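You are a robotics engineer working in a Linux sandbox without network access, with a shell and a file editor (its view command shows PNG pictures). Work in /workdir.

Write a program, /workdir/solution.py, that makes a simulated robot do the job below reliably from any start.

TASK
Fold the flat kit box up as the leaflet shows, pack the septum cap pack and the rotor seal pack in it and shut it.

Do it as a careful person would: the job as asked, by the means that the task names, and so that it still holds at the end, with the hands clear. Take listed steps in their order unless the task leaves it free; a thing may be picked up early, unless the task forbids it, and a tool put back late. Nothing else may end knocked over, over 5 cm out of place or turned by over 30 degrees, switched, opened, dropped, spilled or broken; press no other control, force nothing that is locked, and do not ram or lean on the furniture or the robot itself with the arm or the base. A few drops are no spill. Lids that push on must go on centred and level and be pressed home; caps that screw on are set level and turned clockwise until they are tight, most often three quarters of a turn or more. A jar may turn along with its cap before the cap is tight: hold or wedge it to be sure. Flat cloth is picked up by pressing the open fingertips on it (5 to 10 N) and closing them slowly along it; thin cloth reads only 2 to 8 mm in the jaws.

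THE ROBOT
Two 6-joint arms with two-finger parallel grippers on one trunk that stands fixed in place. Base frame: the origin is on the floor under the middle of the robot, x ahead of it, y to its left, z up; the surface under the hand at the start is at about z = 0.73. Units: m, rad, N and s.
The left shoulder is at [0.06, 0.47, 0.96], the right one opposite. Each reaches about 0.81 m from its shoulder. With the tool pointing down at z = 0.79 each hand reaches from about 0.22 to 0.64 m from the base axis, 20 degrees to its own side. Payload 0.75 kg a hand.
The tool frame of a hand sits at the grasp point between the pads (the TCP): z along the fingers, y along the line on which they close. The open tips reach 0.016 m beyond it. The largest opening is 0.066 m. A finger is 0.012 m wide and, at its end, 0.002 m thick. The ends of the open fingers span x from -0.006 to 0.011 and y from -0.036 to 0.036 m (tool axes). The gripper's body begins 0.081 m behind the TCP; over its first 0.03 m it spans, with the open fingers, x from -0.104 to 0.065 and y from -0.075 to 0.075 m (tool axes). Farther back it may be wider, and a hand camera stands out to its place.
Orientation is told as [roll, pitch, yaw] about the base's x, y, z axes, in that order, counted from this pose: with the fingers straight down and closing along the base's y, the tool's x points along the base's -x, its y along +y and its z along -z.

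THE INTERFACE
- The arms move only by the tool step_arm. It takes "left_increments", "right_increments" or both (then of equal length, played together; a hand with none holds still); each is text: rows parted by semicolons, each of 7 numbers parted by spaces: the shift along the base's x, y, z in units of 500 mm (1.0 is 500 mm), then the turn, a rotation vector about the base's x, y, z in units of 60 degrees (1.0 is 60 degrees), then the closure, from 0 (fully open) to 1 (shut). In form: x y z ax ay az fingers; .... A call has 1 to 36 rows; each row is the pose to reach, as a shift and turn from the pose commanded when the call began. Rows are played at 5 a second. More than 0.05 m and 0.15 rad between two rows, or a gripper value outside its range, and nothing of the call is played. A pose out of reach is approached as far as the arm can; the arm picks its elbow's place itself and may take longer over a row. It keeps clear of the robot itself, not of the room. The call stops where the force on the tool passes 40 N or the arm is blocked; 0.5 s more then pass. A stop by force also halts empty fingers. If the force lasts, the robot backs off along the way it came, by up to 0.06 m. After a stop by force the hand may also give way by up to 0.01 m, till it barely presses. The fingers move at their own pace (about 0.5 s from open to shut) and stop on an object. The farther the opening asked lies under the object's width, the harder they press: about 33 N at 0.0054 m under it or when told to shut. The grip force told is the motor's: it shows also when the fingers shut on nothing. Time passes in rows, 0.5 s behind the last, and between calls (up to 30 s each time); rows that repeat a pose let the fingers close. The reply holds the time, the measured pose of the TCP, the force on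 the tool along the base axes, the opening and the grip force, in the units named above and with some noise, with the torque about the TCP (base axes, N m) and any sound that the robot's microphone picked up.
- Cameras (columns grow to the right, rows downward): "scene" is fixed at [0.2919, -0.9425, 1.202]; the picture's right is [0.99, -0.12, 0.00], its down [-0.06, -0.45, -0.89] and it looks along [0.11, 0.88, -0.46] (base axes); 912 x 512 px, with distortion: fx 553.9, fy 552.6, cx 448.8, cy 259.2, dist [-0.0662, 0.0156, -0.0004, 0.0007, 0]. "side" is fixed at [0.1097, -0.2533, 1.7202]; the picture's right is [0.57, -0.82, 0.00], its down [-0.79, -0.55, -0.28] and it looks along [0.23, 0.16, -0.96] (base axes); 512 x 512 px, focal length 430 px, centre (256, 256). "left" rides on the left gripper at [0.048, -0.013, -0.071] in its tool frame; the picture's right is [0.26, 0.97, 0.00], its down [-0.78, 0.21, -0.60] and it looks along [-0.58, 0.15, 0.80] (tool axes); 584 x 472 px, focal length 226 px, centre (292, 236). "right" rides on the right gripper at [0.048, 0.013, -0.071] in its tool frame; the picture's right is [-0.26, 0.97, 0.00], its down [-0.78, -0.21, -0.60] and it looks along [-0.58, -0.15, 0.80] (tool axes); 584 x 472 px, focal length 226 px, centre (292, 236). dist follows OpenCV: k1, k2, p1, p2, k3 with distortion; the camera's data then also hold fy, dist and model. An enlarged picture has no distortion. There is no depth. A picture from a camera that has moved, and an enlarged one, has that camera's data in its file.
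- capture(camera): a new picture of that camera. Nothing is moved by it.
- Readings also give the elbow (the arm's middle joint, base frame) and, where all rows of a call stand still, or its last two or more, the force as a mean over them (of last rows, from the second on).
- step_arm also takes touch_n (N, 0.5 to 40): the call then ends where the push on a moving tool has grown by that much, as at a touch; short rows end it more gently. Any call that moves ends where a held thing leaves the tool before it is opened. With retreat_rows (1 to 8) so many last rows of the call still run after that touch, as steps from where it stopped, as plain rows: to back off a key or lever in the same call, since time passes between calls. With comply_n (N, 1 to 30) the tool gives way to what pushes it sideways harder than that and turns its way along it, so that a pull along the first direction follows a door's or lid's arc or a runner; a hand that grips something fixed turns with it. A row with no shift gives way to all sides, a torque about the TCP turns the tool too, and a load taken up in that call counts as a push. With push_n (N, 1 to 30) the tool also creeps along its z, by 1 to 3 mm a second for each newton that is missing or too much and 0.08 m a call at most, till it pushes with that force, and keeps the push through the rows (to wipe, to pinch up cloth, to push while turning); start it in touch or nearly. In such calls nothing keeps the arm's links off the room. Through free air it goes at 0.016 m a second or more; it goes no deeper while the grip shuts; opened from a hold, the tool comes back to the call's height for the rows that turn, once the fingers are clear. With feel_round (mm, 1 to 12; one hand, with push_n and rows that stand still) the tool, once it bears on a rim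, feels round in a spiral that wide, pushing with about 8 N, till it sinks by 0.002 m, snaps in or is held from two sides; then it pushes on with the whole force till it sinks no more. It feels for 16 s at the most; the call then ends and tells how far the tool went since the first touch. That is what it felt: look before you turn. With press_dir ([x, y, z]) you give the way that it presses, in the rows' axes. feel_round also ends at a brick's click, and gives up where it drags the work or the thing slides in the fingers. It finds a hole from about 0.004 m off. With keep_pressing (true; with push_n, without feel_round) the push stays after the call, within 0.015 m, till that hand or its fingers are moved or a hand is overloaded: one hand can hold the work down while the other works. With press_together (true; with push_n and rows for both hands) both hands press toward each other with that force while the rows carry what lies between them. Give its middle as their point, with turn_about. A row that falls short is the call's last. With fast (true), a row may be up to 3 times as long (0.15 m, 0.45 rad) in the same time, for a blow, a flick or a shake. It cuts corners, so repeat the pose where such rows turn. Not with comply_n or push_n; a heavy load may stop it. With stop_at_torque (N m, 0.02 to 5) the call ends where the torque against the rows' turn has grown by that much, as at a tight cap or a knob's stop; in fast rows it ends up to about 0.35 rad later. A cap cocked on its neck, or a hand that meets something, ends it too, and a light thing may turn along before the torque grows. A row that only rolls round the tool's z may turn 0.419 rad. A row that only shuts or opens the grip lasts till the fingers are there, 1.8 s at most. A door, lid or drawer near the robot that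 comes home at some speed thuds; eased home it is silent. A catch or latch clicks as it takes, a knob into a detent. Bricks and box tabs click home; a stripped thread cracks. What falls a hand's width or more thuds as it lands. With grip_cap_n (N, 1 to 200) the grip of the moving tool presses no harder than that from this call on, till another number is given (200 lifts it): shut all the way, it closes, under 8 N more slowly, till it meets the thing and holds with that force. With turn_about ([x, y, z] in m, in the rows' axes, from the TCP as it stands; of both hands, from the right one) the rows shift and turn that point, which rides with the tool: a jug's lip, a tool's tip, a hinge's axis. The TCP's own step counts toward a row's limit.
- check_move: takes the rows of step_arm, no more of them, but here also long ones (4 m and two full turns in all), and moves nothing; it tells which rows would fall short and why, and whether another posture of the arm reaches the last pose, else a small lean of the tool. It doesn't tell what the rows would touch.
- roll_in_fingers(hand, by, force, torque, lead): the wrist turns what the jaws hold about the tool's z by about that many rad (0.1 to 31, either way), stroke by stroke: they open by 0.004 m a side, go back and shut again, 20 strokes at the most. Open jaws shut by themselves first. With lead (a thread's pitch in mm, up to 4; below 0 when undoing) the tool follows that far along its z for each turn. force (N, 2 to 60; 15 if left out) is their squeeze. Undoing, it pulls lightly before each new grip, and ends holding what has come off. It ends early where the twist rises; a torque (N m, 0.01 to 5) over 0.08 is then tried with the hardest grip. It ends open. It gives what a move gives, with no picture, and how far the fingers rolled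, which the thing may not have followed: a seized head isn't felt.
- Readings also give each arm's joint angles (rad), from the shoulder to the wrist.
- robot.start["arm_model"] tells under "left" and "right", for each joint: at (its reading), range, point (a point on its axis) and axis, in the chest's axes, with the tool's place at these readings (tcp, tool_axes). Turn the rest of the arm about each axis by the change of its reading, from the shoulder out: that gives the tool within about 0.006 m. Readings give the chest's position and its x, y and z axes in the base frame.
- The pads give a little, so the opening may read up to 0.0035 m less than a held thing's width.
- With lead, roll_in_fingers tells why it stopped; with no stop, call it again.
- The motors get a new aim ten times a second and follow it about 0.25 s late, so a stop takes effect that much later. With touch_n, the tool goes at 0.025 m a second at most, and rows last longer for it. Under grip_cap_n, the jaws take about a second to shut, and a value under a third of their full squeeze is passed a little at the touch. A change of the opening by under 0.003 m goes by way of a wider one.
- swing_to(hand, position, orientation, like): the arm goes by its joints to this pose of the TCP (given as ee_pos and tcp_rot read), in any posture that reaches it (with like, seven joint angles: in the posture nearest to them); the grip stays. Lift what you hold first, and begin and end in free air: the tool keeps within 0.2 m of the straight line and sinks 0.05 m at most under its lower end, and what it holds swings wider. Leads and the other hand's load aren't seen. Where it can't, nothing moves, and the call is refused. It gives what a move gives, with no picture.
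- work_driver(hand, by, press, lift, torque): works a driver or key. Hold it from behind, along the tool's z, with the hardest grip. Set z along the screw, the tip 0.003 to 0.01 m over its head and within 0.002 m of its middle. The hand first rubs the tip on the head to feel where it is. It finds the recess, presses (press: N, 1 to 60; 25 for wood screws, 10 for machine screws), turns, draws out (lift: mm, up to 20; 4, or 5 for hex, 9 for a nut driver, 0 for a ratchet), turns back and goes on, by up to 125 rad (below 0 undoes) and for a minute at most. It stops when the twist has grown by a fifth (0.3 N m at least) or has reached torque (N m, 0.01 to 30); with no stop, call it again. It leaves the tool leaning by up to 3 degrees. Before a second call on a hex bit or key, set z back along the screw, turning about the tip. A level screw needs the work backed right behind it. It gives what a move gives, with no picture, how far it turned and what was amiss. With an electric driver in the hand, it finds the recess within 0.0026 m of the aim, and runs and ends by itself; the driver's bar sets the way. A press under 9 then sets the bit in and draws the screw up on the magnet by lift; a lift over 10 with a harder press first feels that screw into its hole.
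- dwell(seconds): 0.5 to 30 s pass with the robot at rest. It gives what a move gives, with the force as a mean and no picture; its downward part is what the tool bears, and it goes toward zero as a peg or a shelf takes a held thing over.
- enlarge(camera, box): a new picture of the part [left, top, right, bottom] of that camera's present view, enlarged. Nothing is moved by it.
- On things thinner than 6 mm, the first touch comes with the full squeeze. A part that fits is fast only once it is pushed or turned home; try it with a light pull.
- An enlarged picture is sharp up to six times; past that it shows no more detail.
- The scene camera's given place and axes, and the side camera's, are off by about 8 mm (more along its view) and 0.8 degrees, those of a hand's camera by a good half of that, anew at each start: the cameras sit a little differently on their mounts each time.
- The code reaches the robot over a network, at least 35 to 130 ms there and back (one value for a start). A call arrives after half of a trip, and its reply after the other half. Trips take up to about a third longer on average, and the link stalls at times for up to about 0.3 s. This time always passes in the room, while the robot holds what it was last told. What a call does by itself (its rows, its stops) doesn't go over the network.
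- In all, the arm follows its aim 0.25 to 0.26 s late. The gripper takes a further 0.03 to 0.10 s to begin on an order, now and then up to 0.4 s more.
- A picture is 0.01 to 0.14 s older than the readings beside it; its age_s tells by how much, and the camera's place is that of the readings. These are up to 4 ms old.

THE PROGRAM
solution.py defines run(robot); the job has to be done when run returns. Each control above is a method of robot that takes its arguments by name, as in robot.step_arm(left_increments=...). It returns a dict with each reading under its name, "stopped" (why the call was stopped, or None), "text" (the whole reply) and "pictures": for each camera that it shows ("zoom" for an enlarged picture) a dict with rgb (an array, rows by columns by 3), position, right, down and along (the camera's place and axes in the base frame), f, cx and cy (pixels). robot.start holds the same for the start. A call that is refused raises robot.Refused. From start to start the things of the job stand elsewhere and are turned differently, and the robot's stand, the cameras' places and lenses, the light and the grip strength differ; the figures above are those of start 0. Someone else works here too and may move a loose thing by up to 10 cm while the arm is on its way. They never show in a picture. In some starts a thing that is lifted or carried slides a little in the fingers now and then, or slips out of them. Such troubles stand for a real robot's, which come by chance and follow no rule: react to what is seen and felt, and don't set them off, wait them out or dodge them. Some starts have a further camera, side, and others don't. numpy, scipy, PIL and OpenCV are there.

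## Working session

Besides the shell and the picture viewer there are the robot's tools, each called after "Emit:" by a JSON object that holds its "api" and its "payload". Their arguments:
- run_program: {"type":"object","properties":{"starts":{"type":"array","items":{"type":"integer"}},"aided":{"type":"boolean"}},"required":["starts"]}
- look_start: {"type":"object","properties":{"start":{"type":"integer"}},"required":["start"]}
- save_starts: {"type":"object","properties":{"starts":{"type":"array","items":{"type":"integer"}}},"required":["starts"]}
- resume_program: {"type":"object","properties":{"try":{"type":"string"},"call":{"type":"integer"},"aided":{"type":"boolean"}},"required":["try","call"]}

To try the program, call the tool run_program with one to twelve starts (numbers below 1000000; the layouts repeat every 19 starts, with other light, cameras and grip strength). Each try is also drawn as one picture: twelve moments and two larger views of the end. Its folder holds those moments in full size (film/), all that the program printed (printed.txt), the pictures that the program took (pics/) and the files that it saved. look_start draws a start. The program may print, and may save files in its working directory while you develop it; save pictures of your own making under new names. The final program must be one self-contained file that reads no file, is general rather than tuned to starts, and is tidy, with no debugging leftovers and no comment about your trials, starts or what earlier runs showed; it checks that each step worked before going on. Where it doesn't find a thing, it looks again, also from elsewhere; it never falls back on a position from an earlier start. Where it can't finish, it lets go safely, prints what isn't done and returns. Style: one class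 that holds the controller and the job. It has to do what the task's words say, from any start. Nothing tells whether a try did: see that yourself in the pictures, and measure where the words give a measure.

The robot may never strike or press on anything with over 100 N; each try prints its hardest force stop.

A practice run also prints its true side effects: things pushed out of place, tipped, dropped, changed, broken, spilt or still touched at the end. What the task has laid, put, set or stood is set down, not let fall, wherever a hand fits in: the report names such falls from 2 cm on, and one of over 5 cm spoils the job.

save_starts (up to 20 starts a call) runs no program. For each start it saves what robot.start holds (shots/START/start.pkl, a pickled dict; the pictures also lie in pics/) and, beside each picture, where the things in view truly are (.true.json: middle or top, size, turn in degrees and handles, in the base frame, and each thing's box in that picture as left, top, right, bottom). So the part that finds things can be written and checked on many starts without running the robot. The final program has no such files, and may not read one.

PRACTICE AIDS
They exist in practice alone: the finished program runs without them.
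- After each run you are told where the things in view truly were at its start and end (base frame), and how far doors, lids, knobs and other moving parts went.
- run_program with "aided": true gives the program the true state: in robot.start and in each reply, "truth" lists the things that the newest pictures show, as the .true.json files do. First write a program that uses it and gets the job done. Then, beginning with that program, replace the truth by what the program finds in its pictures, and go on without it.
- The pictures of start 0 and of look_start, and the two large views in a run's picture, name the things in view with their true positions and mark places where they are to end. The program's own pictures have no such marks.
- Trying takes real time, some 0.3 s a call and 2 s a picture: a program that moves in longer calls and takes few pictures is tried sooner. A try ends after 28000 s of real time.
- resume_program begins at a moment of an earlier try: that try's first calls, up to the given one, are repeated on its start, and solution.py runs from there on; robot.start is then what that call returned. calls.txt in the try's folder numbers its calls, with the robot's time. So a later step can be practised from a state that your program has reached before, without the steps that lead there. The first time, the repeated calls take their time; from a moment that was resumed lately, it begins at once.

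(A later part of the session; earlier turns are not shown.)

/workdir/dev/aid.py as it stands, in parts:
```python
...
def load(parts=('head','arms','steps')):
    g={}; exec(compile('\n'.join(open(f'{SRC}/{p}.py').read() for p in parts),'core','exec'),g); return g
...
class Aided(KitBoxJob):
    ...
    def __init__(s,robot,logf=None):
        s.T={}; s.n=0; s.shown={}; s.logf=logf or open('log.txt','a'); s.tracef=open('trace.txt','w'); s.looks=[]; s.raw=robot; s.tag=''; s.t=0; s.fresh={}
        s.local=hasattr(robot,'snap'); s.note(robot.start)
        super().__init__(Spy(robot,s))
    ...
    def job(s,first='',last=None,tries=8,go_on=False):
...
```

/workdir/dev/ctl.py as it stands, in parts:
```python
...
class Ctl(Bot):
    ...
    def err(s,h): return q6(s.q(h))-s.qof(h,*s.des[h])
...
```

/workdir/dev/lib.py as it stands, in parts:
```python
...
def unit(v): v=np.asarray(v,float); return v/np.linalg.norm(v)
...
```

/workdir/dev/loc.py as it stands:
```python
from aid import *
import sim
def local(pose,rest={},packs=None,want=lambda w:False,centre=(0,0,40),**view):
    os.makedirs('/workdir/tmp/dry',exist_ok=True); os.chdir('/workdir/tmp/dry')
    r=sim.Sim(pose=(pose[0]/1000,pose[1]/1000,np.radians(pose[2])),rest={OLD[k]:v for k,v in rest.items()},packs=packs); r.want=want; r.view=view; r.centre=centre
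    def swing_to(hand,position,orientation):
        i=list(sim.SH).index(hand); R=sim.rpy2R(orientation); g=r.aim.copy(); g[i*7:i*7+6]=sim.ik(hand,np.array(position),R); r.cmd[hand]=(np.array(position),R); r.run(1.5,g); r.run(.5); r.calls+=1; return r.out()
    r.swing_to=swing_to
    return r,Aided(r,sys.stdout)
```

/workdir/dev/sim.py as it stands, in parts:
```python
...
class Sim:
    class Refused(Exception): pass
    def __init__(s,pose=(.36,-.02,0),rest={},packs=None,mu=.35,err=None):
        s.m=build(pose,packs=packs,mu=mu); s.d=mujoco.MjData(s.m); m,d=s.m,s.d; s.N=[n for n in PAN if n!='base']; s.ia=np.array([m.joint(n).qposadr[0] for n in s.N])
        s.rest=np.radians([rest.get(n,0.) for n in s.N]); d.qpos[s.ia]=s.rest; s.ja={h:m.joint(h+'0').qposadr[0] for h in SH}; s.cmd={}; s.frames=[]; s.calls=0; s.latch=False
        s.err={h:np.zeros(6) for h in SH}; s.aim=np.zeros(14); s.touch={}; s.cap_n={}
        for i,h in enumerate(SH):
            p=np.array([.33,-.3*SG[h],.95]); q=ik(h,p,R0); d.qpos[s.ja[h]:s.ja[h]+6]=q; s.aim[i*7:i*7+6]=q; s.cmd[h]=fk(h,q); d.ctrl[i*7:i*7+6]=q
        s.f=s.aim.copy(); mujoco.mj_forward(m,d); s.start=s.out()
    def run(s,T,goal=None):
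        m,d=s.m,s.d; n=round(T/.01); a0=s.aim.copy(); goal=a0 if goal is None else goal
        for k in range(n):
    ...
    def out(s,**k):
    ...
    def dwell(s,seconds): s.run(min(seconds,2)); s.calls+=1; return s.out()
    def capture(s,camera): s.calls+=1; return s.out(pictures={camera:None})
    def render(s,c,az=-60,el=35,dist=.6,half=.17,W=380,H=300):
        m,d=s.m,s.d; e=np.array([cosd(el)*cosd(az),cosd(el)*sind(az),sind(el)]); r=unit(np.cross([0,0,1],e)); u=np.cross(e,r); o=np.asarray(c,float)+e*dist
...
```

Emit:
{"api": "run_program", "payload": {"starts": [4,7,9,16], "aided": true}}

```text
start 4: the program crashed; ended at 10 s after 5 calls; force stops 0; side effects: none; picture: runs/047_start4/film.png
truly, at the start (base frame, m): flat kit box middle [0.373, -0.091, 0.731], turned -164.0 degrees; septum cap pack middle [0.349, 0.176, 0.742], turned -64.0 degrees; flat kit box inside top [0.374, -0.093, 0.733], turned -164.0 degrees; rotor seal pack middle [0.469, 0.15, 0.741], turned 113.0 degrees; flat kit box right side middle [0.272, -0.121, 0.731], turned to -0.0 degrees (shut 90.0, open 0.0); flat kit box front wall middle [0.346, 0.001, 0.731], turned to -0.0 degrees (shut 90.0, open 0.0); flat kit box back wall middle [0.4, -0.183, 0.731], turned to -0.0 degrees (shut 90.0, open 0.0); flat kit box right front ear middle [0.245, -0.027, 0.731], turned to -0.0 degrees (shut 90.0, open 0.0); flat kit box right back ear middle [0.298, -0.212, 0.731], turned to 0.0 degrees (shut 90.0, open 0.0); flat kit box wall top middle [0.339, 0.027, 0.731], turned to -0.0 degrees (shut 90.0, open 0.0); flat kit box left side middle [0.475, -0.062, 0.731], turned to -0.0 degrees (shut 90.0, open 0.0); flat kit box inner wall middle [0.331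, 0.053, 0.731], turned to 0.0 degrees (shut 90.0, open 0.0); flat kit box left front ear middle [0.447, 0.032, 0.731], turned to -0.0 degrees (shut 90.0, open 0.0); flat kit box left back ear middle [0.501, -0.153, 0.731], turned to 0.0 degrees (shut 90.0, open 0.0); flat kit box lid middle [0.425, -0.27, 0.731], turned to 0.0 degrees (shut 90.0, open 0.0); flat kit box right lid wing middle [0.335, -0.3, 0.731], turned to 0.0 degrees (shut 90.0, open 0.0)
truly, at the end (base frame, m): flat kit box middle [0.373, -0.091, 0.731], turned -164.0 degrees; septum cap pack middle [0.349, 0.176, 0.742], turned -64.0 degrees; flat kit box inside top [0.374, -0.093, 0.733], turned -164.0 degrees; rotor seal pack middle [0.469, 0.15, 0.741], turned 113.0 degrees; flat kit box back wall middle [0.4, -0.183, 0.731], turned to -0.0 degrees (shut 90.0, open 0.0); flat kit box inner wall middle [0.331, 0.053, 0.731], turned to 0.0 degrees (shut 90.0, open 0.0); flat kit box lid middle [0.425, -0.27, 0.731], turned to 0.0 degrees (shut 90.0, open 0.0); flat kit box wall top middle [0.339, 0.027, 0.731], turned to -0.0 degrees (shut 90.0, open 0.0); flat kit box left back ear middle [0.501, -0.153, 0.731], turned to 0.0 degrees (shut 90.0, open 0.0); flat kit box right back ear middle [0.298, -0.212, 0.731], turned to 0.0 degrees (shut 90.0, open 0.0); flat kit box left lid wing middle [0.517, -0.247, 0.731], turned to 0.0 degrees (shut 90.0, open 0.0); flat kit box right lid wing middle [0.335, -0.3, 0.731], turned to 0.0 degrees (shut 90.0, open 0.0); flat kit box front wall middle [0.346, 0.001, 0.731], turned to -0.0 degrees (shut 90.0, open 0.0); flat kit box left front ear middle [0.447, 0.032, 0.731], turned to -0.0 degrees (shut 90.0, open 0.0); flat kit box left side middle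 [0.475, -0.062, 0.731], turned to -0.0 degrees (shut 90.0, open 0.0); flat kit box right side middle [0.272, -0.121, 0.731], turned to -0.0 degrees (shut 90.0, open 0.0)
truly, parts that move: flat kit box right side turns from 90 (shut) to 0 (open) degrees: -0 at the start, -0 to -0 on the way, -0 at the end; flat kit box front wall turns from 90 (shut) to 0 (open) degrees: -0 at the start, -0 to -0 on the way, -0 at the end; flat kit box back wall turns from 90 (shut) to 0 (open) degrees: -0 at the start, -0 to -0 on the way, -0 at the end; flat kit box right front ear turns from 90 (shut) to 0 (open) degrees: -0 at the start, -0 to -0 on the way, -0 at the end; flat kit box right back ear turns from 90 (shut) to 0 (open) degrees: 0 at the start, 0 to 0 on the way, 0 at the end; flat kit box wall top turns from 90 (shut) to 0 (open) degrees: -0 at the start, -0 to -0 on the way, -0 at the end; flat kit box left side turns from 90 (shut) to 0 (open) degrees: -0 at the start, -0 to -0 on the way, -0 at the end; flat kit box inner wall turns from 90 (shut) to 0 (open) degrees: 0 at the start, 0 to 0 on the way, 0 at the end
Traceback (most recent call last):
  File "solution.py", line 4, in run
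    def run(robot): Aided(robot).job(tries=6)
                    ~~~~~~~~~~~~~~~~^^^^^^^^^
  File "/workdir/dev/aid.py", line 116, in job
    if not s.work_at(done,act,tries if 'shut' not in name else 2):
           ~~~~~~~~~^^^^^^^^^^^^^^^^^^^^^^^^^^^^^^^^^^^^^^^^^^^^^
  File "core", line 776, in work_at
  File "core", line 736, in <lambda>
  File "core", line 475, in put_aside
  File "core", line 449, in carry
  File "core", line 335, in travel
  File "core", line 306, in move
  File "/workdir/dev/aid.py", line 54, in play
    if s.local and who and s.raw.want(who): s.raw.snap(f'{s.n} {who[-1]}',(placed(s.box,s.raw.centre)+TABLE)/1000,**s.raw.view)
                           ~~~~~~~~~~^^^^^
TypeError: Robot.__getattr__.<locals>.call() takes 0 positional arguments but 1 was given

start 7: the program crashed; ended at 11 s after 5 calls; force stops 0; side effects: none; picture: runs/047_start7/film.png
truly, at the start (base frame, m): flat kit box middle [0.314, -0.146, 0.731], turned 153.0 degrees; septum cap pack middle [0.339, 0.104, 0.742], turned 122.0 degrees; flat kit box inside top [0.313, -0.147, 0.733], turned 153.0 degrees; rotor seal pack middle [0.528, 0.025, 0.741], turned 5.0 degrees; flat kit box left back ear middle [0.365, -0.278, 0.731], turned to 0.0 degrees (shut 90.0, open 0.0); flat kit box left side middle [0.408, -0.194, 0.731], turned to -0.0 degrees (shut 90.0, open 0.0); flat kit box inner wall middle [0.382, -0.012, 0.731], turned to -0.0 degrees (shut 90.0, open 0.0); flat kit box right front ear middle [0.264, -0.011, 0.731], turned to -0.0 degrees (shut 90.0, open 0.0); flat kit box wall top middle [0.37, -0.036, 0.731], turned to -0.0 degrees (shut 90.0, open 0.0); flat kit box back wall middle [0.271, -0.231, 0.731], turned to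 -0.0 degrees (shut 90.0, open 0.0); flat kit box front wall middle [0.357, -0.06, 0.731], turned to -0.0 degrees (shut 90.0, open 0.0); flat kit box left lid wing middle [0.313, -0.358, 0.731], turned to 0.0 degrees (shut 90.0, open 0.0); flat kit box left front ear middle [0.452, -0.107, 0.731], turned to -0.0 degrees (shut 90.0, open 0.0); flat kit box lid middle [0.23, -0.312, 0.731], turned to -0.0 degrees (shut 90.0, open 0.0); flat kit box right side middle [0.22, -0.098, 0.731], turned to -0.0 degrees (shut 90.0, open 0.0); flat kit box right back ear middle [0.177, -0.183, 0.731], turned to 0.0 degrees (shut 90.0, open 0.0)
truly, at the end (base frame, m): flat kit box middle [0.314, -0.146, 0.731], turned 153.0 degrees; septum cap pack middle [0.339, 0.104, 0.742], turned 122.0 degrees; flat kit box inside top [0.313, -0.147, 0.733], turned 153.0 degrees; rotor seal pack middle [0.528, 0.025, 0.741], turned 5.0 degrees; flat kit box inner wall middle [0.382, -0.012, 0.731], turned to -0.0 degrees (shut 90.0, open 0.0); flat kit box back wall middle [0.271, -0.231, 0.731], turned to -0.0 degrees (shut 90.0, open 0.0); flat kit box right front ear middle [0.264, -0.011, 0.731], turned to -0.0 degrees (shut 90.0, open 0.0); flat kit box lid middle [0.23, -0.312, 0.731], turned to -0.0 degrees (shut 90.0, open 0.0); flat kit box wall top middle [0.37, -0.036, 0.731], turned to -0.0 degrees (shut 90.0, open 0.0); flat kit box right back ear middle [0.177, -0.183, 0.731], turned to 0.0 degrees (shut 90.0, open 0.0); flat kit box front wall middle [0.357, -0.06, 0.731], turned to -0.0 degrees (shut 90.0, open 0.0); flat kit box left back ear middle [0.365, -0.278, 0.731], turned to 0.0 degrees (shut 90.0, open 0.0); flat kit box right lid wing middle [0.144, -0.272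, 0.731], turned to 0.0 degrees (shut 90.0, open 0.0); flat kit box left lid wing middle [0.313, -0.358, 0.731], turned to 0.0 degrees (shut 90.0, open 0.0); flat kit box lid flap middle [0.191, -0.389, 0.731], turned to 0.0 degrees (shut 90.0, open 0.0); flat kit box right side middle [0.22, -0.098, 0.731], turned to -0.0 degrees (shut 90.0, open 0.0)
truly, parts that move: flat kit box left back ear turns from 90 (shut) to 0 (open) degrees: 0 at the start, 0 to 0 on the way, 0 at the end; flat kit box left side turns from 90 (shut) to 0 (open) degrees: -0 at the start, -0 to -0 on the way, -0 at the end; flat kit box inner wall turns from 90 (shut) to 0 (open) degrees: -0 at the start, -0 to -0 on the way, -0 at the end; flat kit box right front ear turns from 90 (shut) to 0 (open) degrees: -0 at the start, -0 to -0 on the way, -0 at the end; flat kit box wall top turns from 90 (shut) to 0 (open) degrees: -0 at the start, -0 to -0 on the way, -0 at the end; flat kit box back wall turns from 90 (shut) to 0 (open) degrees: -0 at the start, -0 to -0 on the way, -0 at the end; flat kit box front wall turns from 90 (shut) to 0 (open) degrees: -0 at the start, -0 to -0 on the way, -0 at the end; flat kit box left lid wing turns from 90 (shut) to 0 (open) degrees: 0 at the start, 0 to 0 on the way, 0 at the end
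Traceback (most recent call last):
  File "solution.py", line 4, in run
    def run(robot): Aided(robot).job(tries=6)
                    ~~~~~~~~~~~~~~~~^^^^^^^^^
  File "/workdir/dev/aid.py", line 116, in job
    if not s.work_at(done,act,tries if 'shut' not in name else 2):
           ~~~~~~~~~^^^^^^^^^^^^^^^^^^^^^^^^^^^^^^^^^^^^^^^^^^^^^
  File "core", line 776, in work_at
  File "core", line 736, in <lambda>
  File "core", line 475, in put_aside
  File "core", line 449, in carry
  File "core", line 335, in travel
  File "core", line 306, in move
  File "/workdir/dev/aid.py", line 54, in play
    if s.local and who and s.raw.want(who): s.raw.snap(f'{s.n} {who[-1]}',(placed(s.box,s.raw.centre)+TABLE)/1000,**s.raw.view)
                           ~~~~~~~~~~^^^^^
TypeError: Robot.__getattr__.<locals>.call() takes 0 positional arguments but 1 was given

start 9: the program crashed; ended at 14 s after 5 calls; force stops 0; side effects: none; picture: runs/047_start9/film.png
truly, at the start (base frame, m): flat kit box middle [0.457, -0.093, 0.731], turned 169.0 degrees; septum cap pack middle [0.358, 0.098, 0.742], turned -7.0 degrees; flat kit box inside top [0.457, -0.094, 0.733], turned 169.0 degrees; rotor seal pack middle [0.581, 0.123, 0.741], turned 123.0 degrees; flat kit box right front ear middle [0.373, 0.024, 0.731], turned to -0.0 degrees (shut 90.0, open 0.0); flat kit box inner wall middle [0.487, 0.055, 0.731], turned to 0.0 degrees (shut 90.0, open 0.0); flat kit box wall top middle [0.482, 0.028, 0.731], turned to -0.0 degrees (shut 90.0, open 0.0); flat kit box front wall middle [0.476, 0.001, 0.731], turned to -0.0 degrees (shut 90.0, open 0.0); flat kit box right back ear middle [0.335, -0.165, 0.731], turned to 0.0 degrees (shut 90.0, open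 0.0); flat kit box right side middle [0.354, -0.072, 0.731], turned to -0.0 degrees (shut 90.0, open 0.0); flat kit box back wall middle [0.438, -0.187, 0.731], turned to -0.0 degrees (shut 90.0, open 0.0); flat kit box right lid wing middle [0.327, -0.259, 0.731], turned to 0.0 degrees (shut 90.0, open 0.0); flat kit box lid middle [0.421, -0.275, 0.731], turned to -0.0 degrees (shut 90.0, open 0.0); flat kit box left front ear middle [0.58, -0.018, 0.731], turned to -0.0 degrees (shut 90.0, open 0.0); flat kit box left back ear middle [0.542, -0.207, 0.731], turned to 0.0 degrees (shut 90.0, open 0.0); flat kit box left side middle [0.561, -0.113, 0.731], turned to -0.0 degrees (shut 90.0, open 0.0)
truly, at the end (base frame, m): flat kit box middle [0.457, -0.093, 0.731], turned 169.0 degrees; septum cap pack middle [0.358, 0.098, 0.742], turned -7.0 degrees; flat kit box inside top [0.457, -0.094, 0.733], turned 169.0 degrees; rotor seal pack middle [0.581, 0.123, 0.741], turned 123.0 degrees; flat kit box right front ear middle [0.373, 0.024, 0.731], turned to -0.0 degrees (shut 90.0, open 0.0); flat kit box back wall middle [0.438, -0.187, 0.731], turned to -0.0 degrees (shut 90.0, open 0.0); flat kit box inner wall middle [0.487, 0.055, 0.731], turned to 0.0 degrees (shut 90.0, open 0.0); flat kit box wall top middle [0.482, 0.028, 0.731], turned to -0.0 degrees (shut 90.0, open 0.0); flat kit box lid middle [0.421, -0.275, 0.731], turned to -0.0 degrees (shut 90.0, open 0.0); flat kit box front wall middle [0.476, 0.001, 0.731], turned to -0.0 degrees (shut 90.0, open 0.0); flat kit box left back ear middle [0.542, -0.207, 0.731], turned to 0.0 degrees (shut 90.0, open 0.0); flat kit box right back ear middle [0.335, -0.165, 0.731], turned to 0.0 degrees (shut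 90.0, open 0.0); flat kit box right side middle [0.354, -0.072, 0.731], turned to -0.0 degrees (shut 90.0, open 0.0); flat kit box left lid wing middle [0.513, -0.297, 0.731], turned to 0.0 degrees (shut 90.0, open 0.0); flat kit box right lid wing middle [0.327, -0.259, 0.731], turned to 0.0 degrees (shut 90.0, open 0.0); flat kit box lid flap middle [0.404, -0.36, 0.731], turned to 0.0 degrees (shut 90.0, open 0.0)
truly, parts that move: flat kit box right front ear turns from 90 (shut) to 0 (open) degrees: -0 at the start, -0 to -0 on the way, -0 at the end; flat kit box inner wall turns from 90 (shut) to 0 (open) degrees: 0 at the start, 0 to 0 on the way, 0 at the end; flat kit box wall top turns from 90 (shut) to 0 (open) degrees: -0 at the start, -0 to -0 on the way, -0 at the end; flat kit box front wall turns from 90 (shut) to 0 (open) degrees: -0 at the start, -0 to -0 on the way, -0 at the end; flat kit box right back ear turns from 90 (shut) to 0 (open) degrees: 0 at the start, 0 to 0 on the way, 0 at the end; flat kit box right side turns from 90 (shut) to 0 (open) degrees: -0 at the start, -0 to -0 on the way, -0 at the end; flat kit box back wall turns from 90 (shut) to 0 (open) degrees: -0 at the start, -0 to -0 on the way, -0 at the end; flat kit box right lid wing turns from 90 (shut) to 0 (open) degrees: 0 at the start, 0 to 0 on the way, 0 at the end
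Traceback (most recent call last):
  File "solution.py", line 4, in run
    def run(robot): Aided(robot).job(tries=6)
                    ~~~~~~~~~~~~~~~~^^^^^^^^^
  File "/workdir/dev/aid.py", line 116, in job
    if not s.work_at(done,act,tries if 'shut' not in name else 2):
           ~~~~~~~~~^^^^^^^^^^^^^^^^^^^^^^^^^^^^^^^^^^^^^^^^^^^^^
  File "core", line 776, in work_at
  File "core", line 736, in <lambda>
  File "core", line 475, in put_aside
  File "core", line 449, in carry
  File "core", line 335, in travel
  File "core", line 306, in move
  File "/workdir/dev/aid.py", line 54, in play
    if s.local and who and s.raw.want(who): s.raw.snap(f'{s.n} {who[-1]}',(placed(s.box,s.raw.centre)+TABLE)/1000,**s.raw.view)
                           ~~~~~~~~~~^^^^^
TypeError: Robot.__getattr__.<locals>.call() takes 0 positional arguments but 1 was given

start 16: the program crashed; ended at 11 s after 5 calls; force stops 0; side effects: none; picture: runs/047_start16/film.png
truly, at the start (base frame, m): flat kit box middle [0.486, -0.168, 0.731], turned -177.0 degrees; septum cap pack middle [0.399, 0.053, 0.742], turned -108.0 degrees; flat kit box inside top [0.486, -0.169, 0.733], turned -177.0 degrees; rotor seal pack middle [0.312, 0.101, 0.741], turned -106.0 degrees; flat kit box right side middle [0.38, -0.173, 0.731], turned to -0.0 degrees (shut 90.0, open 0.0); flat kit box right back ear middle [0.386, -0.268, 0.731], turned to 0.0 degrees (shut 90.0, open 0.0); flat kit box back wall middle [0.491, -0.263, 0.731], turned to -0.0 degrees (shut 90.0, open 0.0); flat kit box right lid wing middle [0.401, -0.362, 0.731], turned to 0.0 degrees (shut 90.0, open 0.0); flat kit box right front ear middle [0.375, -0.076, 0.731], turned to -0.0 degrees (shut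 90.0, open 0.0); flat kit box lid middle [0.496, -0.354, 0.731], turned to 0.0 degrees (shut 90.0, open 0.0); flat kit box front wall middle [0.481, -0.072, 0.731], turned to -0.0 degrees (shut 90.0, open 0.0); flat kit box left side middle [0.591, -0.162, 0.731], turned to -0.0 degrees (shut 90.0, open 0.0); flat kit box left back ear middle [0.596, -0.257, 0.731], turned to 0.0 degrees (shut 90.0, open 0.0); flat kit box wall top middle [0.479, -0.045, 0.731], turned to -0.0 degrees (shut 90.0, open 0.0); flat kit box inner wall middle [0.478, -0.018, 0.731], turned to 0.0 degrees (shut 90.0, open 0.0); flat kit box left lid wing middle [0.591, -0.351, 0.731], turned to 0.0 degrees (shut 90.0, open 0.0)
truly, at the end (base frame, m): flat kit box middle [0.486, -0.168, 0.731], turned -177.0 degrees; septum cap pack middle [0.399, 0.053, 0.742], turned -108.0 degrees; flat kit box inside top [0.486, -0.169, 0.733], turned -177.0 degrees; rotor seal pack middle [0.312, 0.101, 0.741], turned -106.0 degrees; flat kit box inner wall middle [0.478, -0.018, 0.731], turned to 0.0 degrees (shut 90.0, open 0.0); flat kit box back wall middle [0.491, -0.263, 0.731], turned to -0.0 degrees (shut 90.0, open 0.0); flat kit box wall top middle [0.479, -0.045, 0.731], turned to -0.0 degrees (shut 90.0, open 0.0); flat kit box right front ear middle [0.375, -0.076, 0.731], turned to -0.0 degrees (shut 90.0, open 0.0); flat kit box lid middle [0.496, -0.354, 0.731], turned to 0.0 degrees (shut 90.0, open 0.0); flat kit box front wall middle [0.481, -0.072, 0.731], turned to -0.0 degrees (shut 90.0, open 0.0); flat kit box left back ear middle [0.596, -0.257, 0.731], turned to 0.0 degrees (shut 90.0, open 0.0); flat kit box right back ear middle [0.386, -0.268, 0.731], turned to 0.0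 degrees (shut 90.0, open 0.0); flat kit box left lid wing middle [0.591, -0.351, 0.731], turned to 0.0 degrees (shut 90.0, open 0.0); flat kit box right lid wing middle [0.401, -0.362, 0.731], turned to 0.0 degrees (shut 90.0, open 0.0); flat kit box left side middle [0.591, -0.162, 0.731], turned to -0.0 degrees (shut 90.0, open 0.0); flat kit box right side middle [0.38, -0.173, 0.731], turned to -0.0 degrees (shut 90.0, open 0.0)
truly, parts that move: flat kit box right side turns from 90 (shut) to 0 (open) degrees: -0 at the start, -0 to -0 on the way, -0 at the end; flat kit box right back ear turns from 90 (shut) to 0 (open) degrees: 0 at the start, 0 to 0 on the way, 0 at the end; flat kit box back wall turns from 90 (shut) to 0 (open) degrees: -0 at the start, -0 to -0 on the way, -0 at the end; flat kit box right lid wing turns from 90 (shut) to 0 (open) degrees: 0 at the start, 0 to 0 on the way, 0 at the end; flat kit box right front ear turns from 90 (shut) to 0 (open) degrees: -0 at the start, -0 to -0 on the way, -0 at the end; flat kit box lid turns from 90 (shut) to 0 (open) degrees: 0 at the start, 0 to 0 on the way, 0 at the end; flat kit box front wall turns from 90 (shut) to 0 (open) degrees: -0 at the start, -0 to -0 on the way, -0 at the end; flat kit box left side turns from 90 (shut) to 0 (open) degrees: -0 at the start, -0 to -0 on the way, -0 at the end
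Traceback (most recent call last):
  File "solution.py", line 4, in run
    def run(robot): Aided(robot).job(tries=6)
                    ~~~~~~~~~~~~~~~~^^^^^^^^^
  File "/workdir/dev/aid.py", line 116, in job
    if not s.work_at(done,act,tries if 'shut' not in name else 2):
           ~~~~~~~~~^^^^^^^^^^^^^^^^^^^^^^^^^^^^^^^^^^^^^^^^^^^^^
  File "core", line 776, in work_at
  File "core", line 736, in <lambda>
  File "core", line 475, in put_aside
  File "core", line 449, in carry
  File "core", line 335, in travel
  File "core", line 306, in move
  File "/workdir/dev/aid.py", line 54, in play
    if s.local and who and s.raw.want(who): s.raw.snap(f'{s.n} {who[-1]}',(placed(s.box,s.raw.centre)+TABLE)/1000,**s.raw.view)
                           ~~~~~~~~~~^^^^^
TypeError: Robot.__getattr__.<locals>.call() takes 0 positional arguments but 1 was given
```

```bash
cd /workdir; sed -i "s/s.local=hasattr(robot,'snap'); /s.local=type(robot).__name__=='Sim' and not robot.cams; /" dev/aid.py
python - <<'E'
import pickle
d=pickle.load(open('/workdir/shots/4/start.pkl','rb'))
print(d.keys())
for c,p in d['pictures'].items(): print(c,{k:(v if k!='rgb' else v.shape) for k,v in p.items()})
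E
grep -n "def proj" -A12 dev/lib.py; grep -n "def campred" -A8 dev/ctl.py; grep -n "SIGC" dev/ctl.py | head -3
```

```text
dict_keys(['stopped', 'text', 'time_s', 'left_ee_pos', 'left_tcp_rot', 'left_contact_force', 'left_torque', 'left_gripper_width', 'left_grip_force', 'left_joint angles', 'left_elbow', 'right_ee_pos', 'right_tcp_rot', 'right_contact_force', 'right_torque', 'right_gripper_width', 'right_grip_force', 'right_joint angles', 'right_elbow', 'chest position', 'chest axes', 'pictures', 'arm_model'])
scene {'position': array([ 0.3206, -0.9642,  1.1585]), 'right': array([ 0.9916, -0.1297,  0.    ]), 'down': array([-0.045 , -0.3444, -0.9378]), 'along': array([ 0.1216,  0.9298, -0.3473]), 'f': 652.5, 'cx': 448.8, 'cy': 259.2, 'fy': 651.1, 'dist': array([-0.0662,  0.0156, -0.0004,  0.0007,  0.    ]), 'model': 'radial', 'age_s': 0.081, 'rgb': (512, 912, 3)}
right {'position': array([ 0.2908, -0.0866,  1.0623]), 'right': array([ 0.2523,  0.9675, -0.0152]), 'down': array([ 0.7828, -0.1948,  0.5911]), 'along': array([ 0.5689, -0.1611, -0.8065]), 'f': 226.5, 'cx': 292.0, 'cy': 236.0, 'age_s': 0.028, 'rgb': (472, 584, 3)}
left {'position': array([0.3044, 0.2112, 1.0987]), 'right': array([-0.2541,  0.9671,  0.0127]), 'down': array([0.7827, 0.198 , 0.59  ]), 'along': array([ 0.5681,  0.1598, -0.8073]), 'f': 226.5, 'cx': 292.0, 'cy': 236.0, 'age_s': 0.055, 'rgb': (472, 584, 3)}
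side {'position': array([ 0.5084, -0.2837,  2.1229]), 'right': array([0.896, 0.444, 0.   ]), 'down': array([ 0.4374, -0.8828, -0.1715]), 'along': array([-0.0761,  0.1537, -0.9852]), 'f': 583.0, 'cx': 256.0, 'cy': 256.0, 'age_s': 0.075, 'rgb': (512, 512, 3)}
86:def proj(pic,P):
87-    P=np.asarray(P,float)-pic['position']; d=P@pic['along']
88-    x,y=P@pic['right']/d,P@pic['down']/d
89-    if pic.get('dist') is not None:
90-        k1,k2,p1,p2,k3=pic['dist']; r=x*x+y*y; m=1+k1*r+k2*r*r+k3*r**3
91-        x,y=x*m+2*p1*x*y+p2*(r+2*x*x),y*m+p1*(r+2*y*y)+2*p2*x*y
92-    return np.stack([pic['cx']+pic['f']*x,pic['cy']+pic.get('fy',pic['f'])*y],-1)
93-def loadpic(png):
94-    J={k:(np.array(v) if isinstance(v,list) else v) for k,v in json.load(open(png.replace('.png','.json'))).items()}
95-    J['rgb']=cv2.imread(png)[...,::-1].copy(); return J
96-class Frame:
97-    def __init__(s,b):
98-        t=b.T['flat kit box']; s.o=np.array([*t['centre'][:2],0.73]); s.R=rz(t['yaw']-180)
9:def campred(d,th):
10-    p0,Q0=fk(d['h'],d['q']);p1,Q1=tfk(d['h'],d['q'],th); cl=d['R'].T@(d['c']-d['p'])
11-    return np.r_[p1+Q1@(cl+th[6:9])-(p0+Q0@cl),vr(Q1@rv(th[9:12])@Q0.T)]
12-def sag(q):
13-    a=np.sin(q[1]+OFF); e=np.sin(q[1]+q[2]); return np.array([0,.018*a+.009*e,.003*e,0,0,0])
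14-class Ctl(Bot):
15-    def __init__(s,robot,state=None):
16-        super().__init__(robot)
17-        s.th={h:np.zeros(17) for h in s.cmd}; s.obs={h:[] for h in s.cmd}; s.f={h:np.zeros(3) for h in s.cmd}; s.bias={h:np.zeros(6) for h in s.cmd}
4:SIGC=np.r_[[.03,.012,.012,.05,.05,.05],[.004]*3,[.008]*3,[.005]*3,[.008]*2]
68:        f=lambda th:np.concatenate([d['L']@(campred(d,th)-d['x']) for d in s.obs[h]]+[th/SIGC])
69:        s.th[h]=least_squares(f,s.th[h],x_scale=SIGC,loss='soft_l1',f_scale=2).x
```

```bash
cd /workdir; python - <<'E'
s=open('dev/sim.py').read()
s=s.replace("    class Refused(Exception): pass\n    def __init__(s,pose=(.36,-.02,0),rest={},packs=None,mu=.35,err=None):\n","    class Refused(Exception): pass\n    def __init__(s,pose=(.36,-.02,0),rest={},packs=None,mu=.35,err=None,cams=None):\n        s.cams=cams\n")
s=s.replace("s.start=s.out()\n","s.start=s.out()\n        if cams: s.start['pictures']={c:s.picture(c) for c in cams}\n")
s=s.replace("    def capture(s,camera): s.calls+=1; return s.out(pictures={camera:None})\n",'''    def capture(s,camera): s.calls+=1; return s.out(pictures={camera:s.picture(camera) if s.cams else None})
    def enlarge(s,camera,box): s.calls+=1; return s.out(pictures={'zoom':s.picture(camera,box)})
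    def picture(s,cam,box=None):
        m,d=s.m,s.d; P=dict(s.cams[cam]); H,W=P['rgb'].shape[:2]; T=P
        if cam in SH:
            g=-SG[cam]; ax=np.array([[g*.26,.97,0],[-.78,g*.21,-.6],[-.58,g*.15,.8]]); U,_,V=np.linalg.svd(ax); ax=U@V; q=d.qpos[s.ja[cam]:s.ja[cam]+6]; T=dict(P)
            for D,qq in((P,q-s.err[cam]),(T,q)):
                p,R=fk(cam,qq); D['position']=p+R@[.048,-g*.013,-.071]; D['right'],D['down'],D['along']=ax@R.T
        P.pop('dist',None); P.pop('fy',None)
        if box is not None:
            k=min(6,W/(box[2]-box[0]),H/(box[3]-box[1])); P['f']*=k; P['cx']=(P['cx']-box[0])*k; P['cy']=(P['cy']-box[1])*k; W,H=int((box[2]-box[0])*k),int((box[3]-box[1])*k)
        x,y=np.meshgrid((np.arange(W)+.5-P['cx'])/P['f'],(np.arange(H)+.5-P['cy'])/P['f']); V=x[...,None]*T['right']+y[...,None]*T['down']+T['along']; V/=np.linalg.norm(V,axis=2)[...,None]
        g=np.zeros(W*H,np.int32); D=np.zeros(W*H); Nn=np.zeros(W*H*3); grp=np.array([1,1,1,1,1,0],np.uint8); own=m.geom(cam+'_cam').id if cam in SH else None
        if own: m.geom_group[own]=5
        mujoco.mj_multiRay(m,d,np.array(T['position']),V.ravel(),grp,1,-1,g,D,Nn,W*H,10); Nn=Nn.reshape(-1,3)
        if own: m.geom_group[own]=0
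        names=[m.geom(i).name for i in range(m.ngeom)]
        col=np.array([(35,35,38) if '_' in n or n=='platform' else (75,125,90) if n=='table' else (50,90,190) if n=='pack0' else (190,45,40) if n=='pack1' else (215,180,130) for n in names]+[(170,170,175)],float); im=col[g]
        for i,n in enumerate(names):
            if n in PAN: im[(g==i)&(Nn@d.body(n).xmat.reshape(3,3)[:,2]<.5)]=(170,125,80)
        im=im*(.65+.35*np.clip(Nn@unit([.3,-.3,.9]),0,1))[:,None]
        P['rgb']=cv2.GaussianBlur(im.reshape(H,W,3),(0,0),.7).astype(np.uint8); return P
''')
open('dev/sim.py','w').write(s)
s=open('dev/loc.py').read()
s=s.replace("centre=(0,0,40),**view)","centre=(0,0,40),shot=None,cls=None,**view)").replace("packs=packs);","packs=packs,cams=None if shot is None else pickle.load(open(f'/workdir/shots/{shot}/start.pkl','rb'))['pictures']);").replace("return r,Aided(r,sys.stdout)","return r,(cls or Aided)(r,sys.stdout)")
open('dev/loc.py','w').write(s)
E
cd dev; cat > t5.py <<'E'
from loc import *
r,s=local((373,-91,16),packs=((.35,.176,-1.1),(.47,.15,.3)),shot=4)
s.job(last='far side',tries=3)
L=pickle.load(open('looks.pkl','rb')); ims=[cv2.imdecode(p['rgb'],1)[...,::-1] for p in L[-1]['pics'].values()]
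cv2.imwrite('/workdir/tmp/a.png',np.hstack([cv2.resize(i,None,fx=400/len(i),fy=400/len(i))[:400] for i in ims]))
E
time python t5.py
```

```text
right 8 [ 1  1 -2  1  0  0  0  0  1 -1  0  0  0  0  1 -2  1]
left 8 [ 0 -1  0  0  0  0  0  0  0  0  0  0  0  0  0  1  2]
41 t=75 survey:  [373. -91.  16.]
51 t=89 move the septum cap pack out of the way:  [373. -91.  16.]
61 t=105 move the rotor seal pack out of the way:  [373. -91.  16.]
74 t=121 fold the far side up:  [357. -72.   2.]
86 t=138 fold the far side up: fs=17 [355. -73.   2.]
99 t=159 fold the far side up: fs=73 [353. -75.   1.]
real	0m34.099s
user	0m37.707s
sys	0m0.141s
```

Emit:
{"api": "run_program", "payload": {"starts": [4,7,9,16], "aided": true}}

```text
start 4: the program ran to its end; ended at 276 s after 175 calls; force stops 0; side effects: none; picture: runs/048_start4/film.png
truly, at the start (base frame, m): flat kit box middle [0.373, -0.091, 0.731], turned -164.0 degrees; septum cap pack middle [0.349, 0.176, 0.742], turned -64.0 degrees; flat kit box inside top [0.374, -0.093, 0.733], turned -164.0 degrees; rotor seal pack middle [0.469, 0.15, 0.741], turned 113.0 degrees; flat kit box right side middle [0.272, -0.121, 0.731], turned to -0.0 degrees (shut 90.0, open 0.0); flat kit box front wall middle [0.346, 0.001, 0.731], turned to -0.0 degrees (shut 90.0, open 0.0); flat kit box back wall middle [0.4, -0.183, 0.731], turned to -0.0 degrees (shut 90.0, open 0.0); flat kit box right front ear middle [0.245, -0.027, 0.731], turned to -0.0 degrees (shut 90.0, open 0.0); flat kit box right back ear middle [0.298, -0.212, 0.731], turned to 0.0 degrees (shut 90.0, open 0.0); flat kit box wall top middle [0.339, 0.027, 0.731], turned to -0.0 degrees (shut 90.0, open 0.0); flat kit box left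 side middle [0.475, -0.062, 0.731], turned to -0.0 degrees (shut 90.0, open 0.0); flat kit box inner wall middle [0.331, 0.053, 0.731], turned to 0.0 degrees (shut 90.0, open 0.0); flat kit box left front ear middle [0.447, 0.032, 0.731], turned to -0.0 degrees (shut 90.0, open 0.0); flat kit box left back ear middle [0.501, -0.153, 0.731], turned to 0.0 degrees (shut 90.0, open 0.0); flat kit box lid middle [0.425, -0.27, 0.731], turned to 0.0 degrees (shut 90.0, open 0.0); flat kit box right lid wing middle [0.335, -0.3, 0.731], turned to 0.0 degrees (shut 90.0, open 0.0)
truly, at the end (base frame, m): flat kit box middle [0.352, -0.07, 0.732], turned -178.0 degrees; septum cap pack middle [0.577, 0.177, 0.742], turned 1.0 degrees; flat kit box inside top [0.352, -0.071, 0.733], turned -178.0 degrees; rotor seal pack middle [0.47, 0.182, 0.741], turned -36.0 degrees; flat kit box back wall middle [0.355, -0.165, 0.732], turned to 0.0 degrees (shut 90.0, open 0.0); flat kit box inner wall middle [0.347, 0.08, 0.732], turned to 0.2 degrees (shut 90.0, open 0.0); flat kit box wall top middle [0.348, 0.053, 0.732], turned to -0.2 degrees (shut 90.0, open 0.0); flat kit box front wall middle [0.349, 0.026, 0.732], turned to 0.5 degrees (shut 90.0, open 0.0); flat kit box lid middle [0.358, -0.256, 0.732], turned to -0.0 degrees (shut 90.0, open 0.0); flat kit box left back ear middle [0.461, -0.161, 0.732], turned to 0.4 degrees (shut 90.0, open 0.0); flat kit box right back ear middle [0.25, -0.168, 0.732], turned to 0.2 degrees (shut 90.0, open 0.0); flat kit box left lid wing middle [0.453, -0.256, 0.732], turned to 0.2 degrees (shut 90.0, open 0.0); flat kit box left front ear middle [0.454, 0.031, 0.732], turned to 0.4 degrees (shut 90.0, open 0.0); flat kit box right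 lid wing middle [0.263, -0.262, 0.732], turned to 0.2 degrees (shut 90.0, open 0.0); flat kit box right front ear middle [0.243, 0.024, 0.732], turned to 0.4 degrees (shut 90.0, open 0.0); flat kit box left side middle [0.458, -0.066, 0.732], turned to 1.0 degrees (shut 90.0, open 0.0)
truly, parts that move: flat kit box right side turns from 90 (shut) to 0 (open) degrees: -0 at the start, -0 to 0.2 on the way, 0.2 at the end; flat kit box front wall turns from 90 (shut) to 0 (open) degrees: -0 at the start, -0.1 to 0.5 on the way, 0.5 at the end; flat kit box back wall turns from 90 (shut) to 0 (open) degrees: -0 at the start, -0 to 0.2 on the way, 0 at the end; flat kit box right front ear turns from 90 (shut) to 0 (open) degrees: -0 at the start, -0 to 0.5 on the way, 0.4 at the end; flat kit box right back ear turns from 90 (shut) to 0 (open) degrees: 0 at the start, 0 to 0.2 on the way, 0.2 at the end; flat kit box wall top turns from 90 (shut) to 0 (open) degrees: -0 at the start, -0.4 to -0 on the way, -0.2 at the end; flat kit box left side turns from 90 (shut) to 0 (open) degrees: -0 at the start, -0 to 2.2 on the way, 1 at the end; flat kit box inner wall turns from 90 (shut) to 0 (open) degrees: 0 at the start, 0 to 0.4 on the way, 0.2 at the end

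start 7: the program ran to its end; ended at 242 s after 159 calls; force stops 0; side effects: none; picture: runs/048_start7/film.png
truly, at the start (base frame, m): flat kit box middle [0.314, -0.146, 0.731], turned 153.0 degrees; septum cap pack middle [0.339, 0.104, 0.742], turned 122.0 degrees; flat kit box inside top [0.313, -0.147, 0.733], turned 153.0 degrees; rotor seal pack middle [0.528, 0.025, 0.741], turned 5.0 degrees; flat kit box left back ear middle [0.365, -0.278, 0.731], turned to 0.0 degrees (shut 90.0, open 0.0); flat kit box left side middle [0.408, -0.194, 0.731], turned to -0.0 degrees (shut 90.0, open 0.0); flat kit box inner wall middle [0.382, -0.012, 0.731], turned to -0.0 degrees (shut 90.0, open 0.0); flat kit box right front ear middle [0.264, -0.011, 0.731], turned to -0.0 degrees (shut 90.0, open 0.0); flat kit box wall top middle [0.37, -0.036, 0.731], turned to -0.0 degrees (shut 90.0, open 0.0); flat kit box back wall middle [0.271, -0.231, 0.731], turned to -0.0 degrees (shut 90.0, open 0.0); flat kit box front wall middle [0.357, -0.06, 0.731], turned to -0.0 degrees (shut 90.0, open 0.0); flat kit box left lid wing middle [0.313, -0.358, 0.731], turned to 0.0 degrees (shut 90.0, open 0.0); flat kit box left front ear middle [0.452, -0.107, 0.731], turned to -0.0 degrees (shut 90.0, open 0.0); flat kit box lid middle [0.23, -0.312, 0.731], turned to -0.0 degrees (shut 90.0, open 0.0); flat kit box right side middle [0.22, -0.098, 0.731], turned to -0.0 degrees (shut 90.0, open 0.0); flat kit box right back ear middle [0.177, -0.183, 0.731], turned to 0.0 degrees (shut 90.0, open 0.0)
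truly, at the end (base frame, m): flat kit box middle [0.294, -0.119, 0.731], turned 159.0 degrees; septum cap pack middle [0.474, 0.178, 0.742], turned 91.0 degrees; flat kit box inside top [0.294, -0.121, 0.733], turned 159.0 degrees; rotor seal pack middle [0.584, 0.18, 0.741], turned 1.0 degrees; flat kit box inner wall middle [0.348, 0.021, 0.732], turned to 0.1 degrees (shut 90.0, open 0.0); flat kit box back wall middle [0.26, -0.209, 0.731], turned to 0.0 degrees (shut 90.0, open 0.0); flat kit box wall top middle [0.338, -0.004, 0.732], turned to -0.0 degrees (shut 90.0, open 0.0); flat kit box front wall middle [0.329, -0.03, 0.732], turned to 0.0 degrees (shut 90.0, open 0.0); flat kit box lid middle [0.228, -0.293, 0.732], turned to 0.0 degrees (shut 90.0, open 0.0); flat kit box left back ear middle [0.359, -0.246, 0.732], turned to 0.0 degrees (shut 90.0, open 0.0); flat kit box right back ear middle [0.162, -0.17, 0.732], turned to 0.0 degrees (shut 90.0, open 0.0); flat kit box left front ear middle [0.428, -0.066, 0.732], turned to 0.0 degrees (shut 90.0, open 0.0); flat kit box left lid wing middle [0.316, -0.33, 0.732], turned to 0.0 degrees (shut 90.0, open 0.0); flat kit box right lid wing middle [0.138, -0.262, 0.732], turned to -0.0 degrees (shut 90.0, open 0.0); flat kit box right front ear middle [0.231, 0.009, 0.732], turned to 0.0 degrees (shut 90.0, open 0.0); flat kit box lid flap middle [0.197, -0.373, 0.732], turned to -0.0 degrees (shut 90.0, open 0.0)
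truly, parts that move: flat kit box left back ear turns from 90 (shut) to 0 (open) degrees: 0 at the start, 0 to 0 on the way, 0 at the end; flat kit box left side turns from 90 (shut) to 0 (open) degrees: -0 at the start, -0 to 0.1 on the way, 0.1 at the end; flat kit box inner wall turns from 90 (shut) to 0 (open) degrees: -0 at the start, -0 to 0.3 on the way, 0.1 at the end; flat kit box right front ear turns from 90 (shut) to 0 (open) degrees: -0 at the start, -0 to -0 on the way, 0 at the end; flat kit box wall top turns from 90 (shut) to 0 (open) degrees: -0 at the start, -0.2 to -0 on the way, -0 at the end; flat kit box back wall turns from 90 (shut) to 0 (open) degrees: -0 at the start, -0 to -0 on the way, 0 at the end; flat kit box front wall turns from 90 (shut) to 0 (open) degrees: -0 at the start, -0.2 to -0 on the way, 0 at the end; flat kit box left lid wing turns from 90 (shut) to 0 (open) degrees: 0 at the start, 0 to 0 on the way, 0 at the end

start 9: the program ran to its end; ended at 270 s after 170 calls; force stops 1, the hardest at 43 N; side effects: none; picture: runs/048_start9/film.png
truly, at the start (base frame, m): flat kit box middle [0.457, -0.093, 0.731], turned 169.0 degrees; septum cap pack middle [0.358, 0.098, 0.742], turned -7.0 degrees; flat kit box inside top [0.457, -0.094, 0.733], turned 169.0 degrees; rotor seal pack middle [0.581, 0.123, 0.741], turned 123.0 degrees; flat kit box right front ear middle [0.373, 0.024, 0.731], turned to -0.0 degrees (shut 90.0, open 0.0); flat kit box inner wall middle [0.487, 0.055, 0.731], turned to 0.0 degrees (shut 90.0, open 0.0); flat kit box wall top middle [0.482, 0.028, 0.731], turned to -0.0 degrees (shut 90.0, open 0.0); flat kit box front wall middle [0.476, 0.001, 0.731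], turned to -0.0 degrees (shut 90.0, open 0.0); flat kit box right back ear middle [0.335, -0.165, 0.731], turned to 0.0 degrees (shut 90.0, open 0.0); flat kit box right side middle [0.354, -0.072, 0.731], turned to -0.0 degrees (shut 90.0, open 0.0); flat kit box back wall middle [0.438, -0.187, 0.731], turned to -0.0 degrees (shut 90.0, open 0.0); flat kit box right lid wing middle [0.327, -0.259, 0.731], turned to 0.0 degrees (shut 90.0, open 0.0); flat kit box lid middle [0.421, -0.275, 0.731], turned to -0.0 degrees (shut 90.0, open 0.0); flat kit box left front ear middle [0.58, -0.018, 0.731], turned to -0.0 degrees (shut 90.0, open 0.0); flat kit box left back ear middle [0.542, -0.207, 0.731], turned to 0.0 degrees (shut 90.0, open 0.0); flat kit box left side middle [0.561, -0.113, 0.731], turned to -0.0 degrees (shut 90.0, open 0.0)
truly, at the end (base frame, m): flat kit box middle [0.343, -0.074, 0.731], turned 180.0 degrees; septum cap pack middle [0.47, 0.18, 0.742], turned -35.0 degrees; flat kit box inside top [0.343, -0.075, 0.733], turned 180.0 degrees; rotor seal pack middle [0.581, 0.123, 0.741], turned 123.0 degrees; flat kit box back wall middle [0.343, -0.169, 0.732], turned to 0.0 degrees (shut 90.0, open 0.0); flat kit box inner wall middle [0.343, 0.077, 0.732], turned to 0.1 degrees (shut 90.0, open 0.0); flat kit box wall top middle [0.343, 0.05, 0.732], turned to -0.1 degrees (shut 90.0, open 0.0); flat kit box front wall middle [0.343, 0.022, 0.732], turned to 0.3 degrees (shut 90.0, open 0.0); flat kit box lid middle [0.343, -0.26, 0.732], turned to -0.0 degrees (shut 90.0, open 0.0); flat kit box left back ear middle [0.448, -0.169, 0.732], turned to 0.9 degrees (shut 90.0, open 0.0); flat kit box left lid wing middle [0.438, -0.263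, 0.732], turned to 0.2 degrees (shut 90.0, open 0.0); flat kit box right back ear middle [0.237, -0.169, 0.732], turned to 0.1 degrees (shut 90.0, open 0.0); flat kit box left front ear middle [0.448, 0.024, 0.732], turned to 0.6 degrees (shut 90.0, open 0.0); flat kit box right lid wing middle [0.248, -0.263, 0.732], turned to 0.4 degrees (shut 90.0, open 0.0); flat kit box right front ear middle [0.237, 0.024, 0.731], turned to -0.1 degrees (shut 90.0, open 0.0); flat kit box left side middle [0.449, -0.074, 0.732], turned to 0.6 degrees (shut 90.0, open 0.0)
truly, parts that move: flat kit box right front ear turns from 90 (shut) to 0 (open) degrees: -0 at the start, -0.1 to -0 on the way, -0.1 at the end; flat kit box inner wall turns from 90 (shut) to 0 (open) degrees: 0 at the start, 0 to 0.3 on the way, 0.1 at the end; flat kit box wall top turns from 90 (shut) to 0 (open) degrees: -0 at the start, -0.2 to -0 on the way, -0.1 at the end; flat kit box front wall turns from 90 (shut) to 0 (open) degrees: -0 at the start, -0.1 to 0.7 on the way, 0.3 at the end; flat kit box right back ear turns from 90 (shut) to 0 (open) degrees: 0 at the start, 0 to 0.1 on the way, 0.1 at the end; flat kit box right side turns from 90 (shut) to 0 (open) degrees: -0 at the start, -0 to -0 on the way, 0 at the end; flat kit box back wall turns from 90 (shut) to 0 (open) degrees: -0 at the start, -0.1 to 0.3 on the way, 0 at the end; flat kit box right lid wing turns from 90 (shut) to 0 (open) degrees: 0 at the start, 0 to 0.4 on the way, 0.4 at the end

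start 16: the program ran to its end; ended at 294 s after 184 calls; force stops 0; side effects: none; picture: runs/048_start16/film.png
truly, at the start (base frame, m): flat kit box middle [0.486, -0.168, 0.731], turned -177.0 degrees; septum cap pack middle [0.399, 0.053, 0.742], turned -108.0 degrees; flat kit box inside top [0.486, -0.169, 0.733], turned -177.0 degrees; rotor seal pack middle [0.312, 0.101, 0.741], turned -106.0 degrees; flat kit box right side middle [0.38, -0.173, 0.731], turned to -0.0 degrees (shut 90.0, open 0.0); flat kit box right back ear middle [0.386, -0.268, 0.731], turned to 0.0 degrees (shut 90.0, open 0.0); flat kit box back wall middle [0.491, -0.263, 0.731], turned to -0.0 degrees (shut 90.0, open 0.0); flat kit box right lid wing middle [0.401, -0.362, 0.731], turned to 0.0 degrees (shut 90.0, open 0.0); flat kit box right front ear middle [0.375, -0.076, 0.731], turned to -0.0 degrees (shut 90.0, open 0.0); flat kit box lid middle [0.496, -0.354, 0.731], turned to 0.0 degrees (shut 90.0, open 0.0); flat kit box front wall middle [0.481, -0.072, 0.731], turned to -0.0 degrees (shut 90.0, open 0.0); flat kit box left side middle [0.591, -0.162, 0.731], turned to -0.0 degrees (shut 90.0, open 0.0); flat kit box left back ear middle [0.596, -0.257, 0.731], turned to 0.0 degrees (shut 90.0, open 0.0); flat kit box wall top middle [0.479, -0.045, 0.731], turned to -0.0 degrees (shut 90.0, open 0.0); flat kit box inner wall middle [0.478, -0.018, 0.731], turned to 0.0 degrees (shut 90.0, open 0.0); flat kit box left lid wing middle [0.591, -0.351, 0.731], turned to 0.0 degrees (shut 90.0, open 0.0)
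truly, at the end (base frame, m): flat kit box middle [0.345, -0.071, 0.731], turned -179.0 degrees; septum cap pack middle [0.469, 0.182, 0.742], turned -35.0 degrees; flat kit box inside top [0.345, -0.073, 0.733], turned -179.0 degrees; rotor seal pack middle [0.572, 0.178, 0.741], turned 0.0 degrees; flat kit box back wall middle [0.346, -0.167, 0.732], turned to 0.0 degrees (shut 90.0, open 0.0); flat kit box inner wall middle [0.343, 0.079, 0.732], turned to 0.2 degrees (shut 90.0, open 0.0); flat kit box wall top middle [0.344, 0.052, 0.732], turned to -0.2 degrees (shut 90.0, open 0.0); flat kit box lid middle [0.347, -0.258, 0.732], turned to -0.0 degrees (shut 90.0, open 0.0); flat kit box front wall middle [0.344, 0.024, 0.732], turned to 0.5 degrees (shut 90.0, open 0.0); flat kit box left back ear middle [0.451, -0.166, 0.732], turned to 0.5 degrees (shut 90.0, open 0.0); flat kit box right back ear middle [0.24, -0.168, 0.732], turned to 0.3 degrees (shut 90.0, open 0.0); flat kit box left lid wing middle [0.442, -0.26, 0.732], turned to 0.3 degrees (shut 90.0, open 0.0); flat kit box left front ear middle [0.449, 0.027, 0.732], turned to 0.5 degrees (shut 90.0, open 0.0); flat kit box right lid wing middle [0.252, -0.261, 0.732], turned to 0.2 degrees (shut 90.0, open 0.0); flat kit box right front ear middle [0.238, 0.025, 0.732], turned to 0.5 degrees (shut 90.0, open 0.0); flat kit box left side middle [0.45, -0.07, 0.732], turned to 1.5 degrees (shut 90.0, open 0.0)
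truly, parts that move: flat kit box right side turns from 90 (shut) to 0 (open) degrees: -0 at the start, -0 to 0.4 on the way, 0.4 at the end; flat kit box right back ear turns from 90 (shut) to 0 (open) degrees: 0 at the start, 0 to 0.3 on the way, 0.3 at the end; flat kit box back wall turns from 90 (shut) to 0 (open) degrees: -0 at the start, -0.1 to 0.2 on the way, 0 at the end; flat kit box right lid wing turns from 90 (shut) to 0 (open) degrees: 0 at the start, 0 to 0.3 on the way, 0.2 at the end; flat kit box right front ear turns from 90 (shut) to 0 (open) degrees: -0 at the start, -0 to 0.5 on the way, 0.5 at the end; flat kit box lid turns from 90 (shut) to 0 (open) degrees: 0 at the start, -0.2 to 0.1 on the way, -0 at the end; flat kit box front wall turns from 90 (shut) to 0 (open) degrees: -0 at the start, -0 to 0.5 on the way, 0.5 at the end; flat kit box left side turns from 90 (shut) to 0 (open) degrees: -0 at the start, -0 to 2 on the way, 1.5 at the end
```

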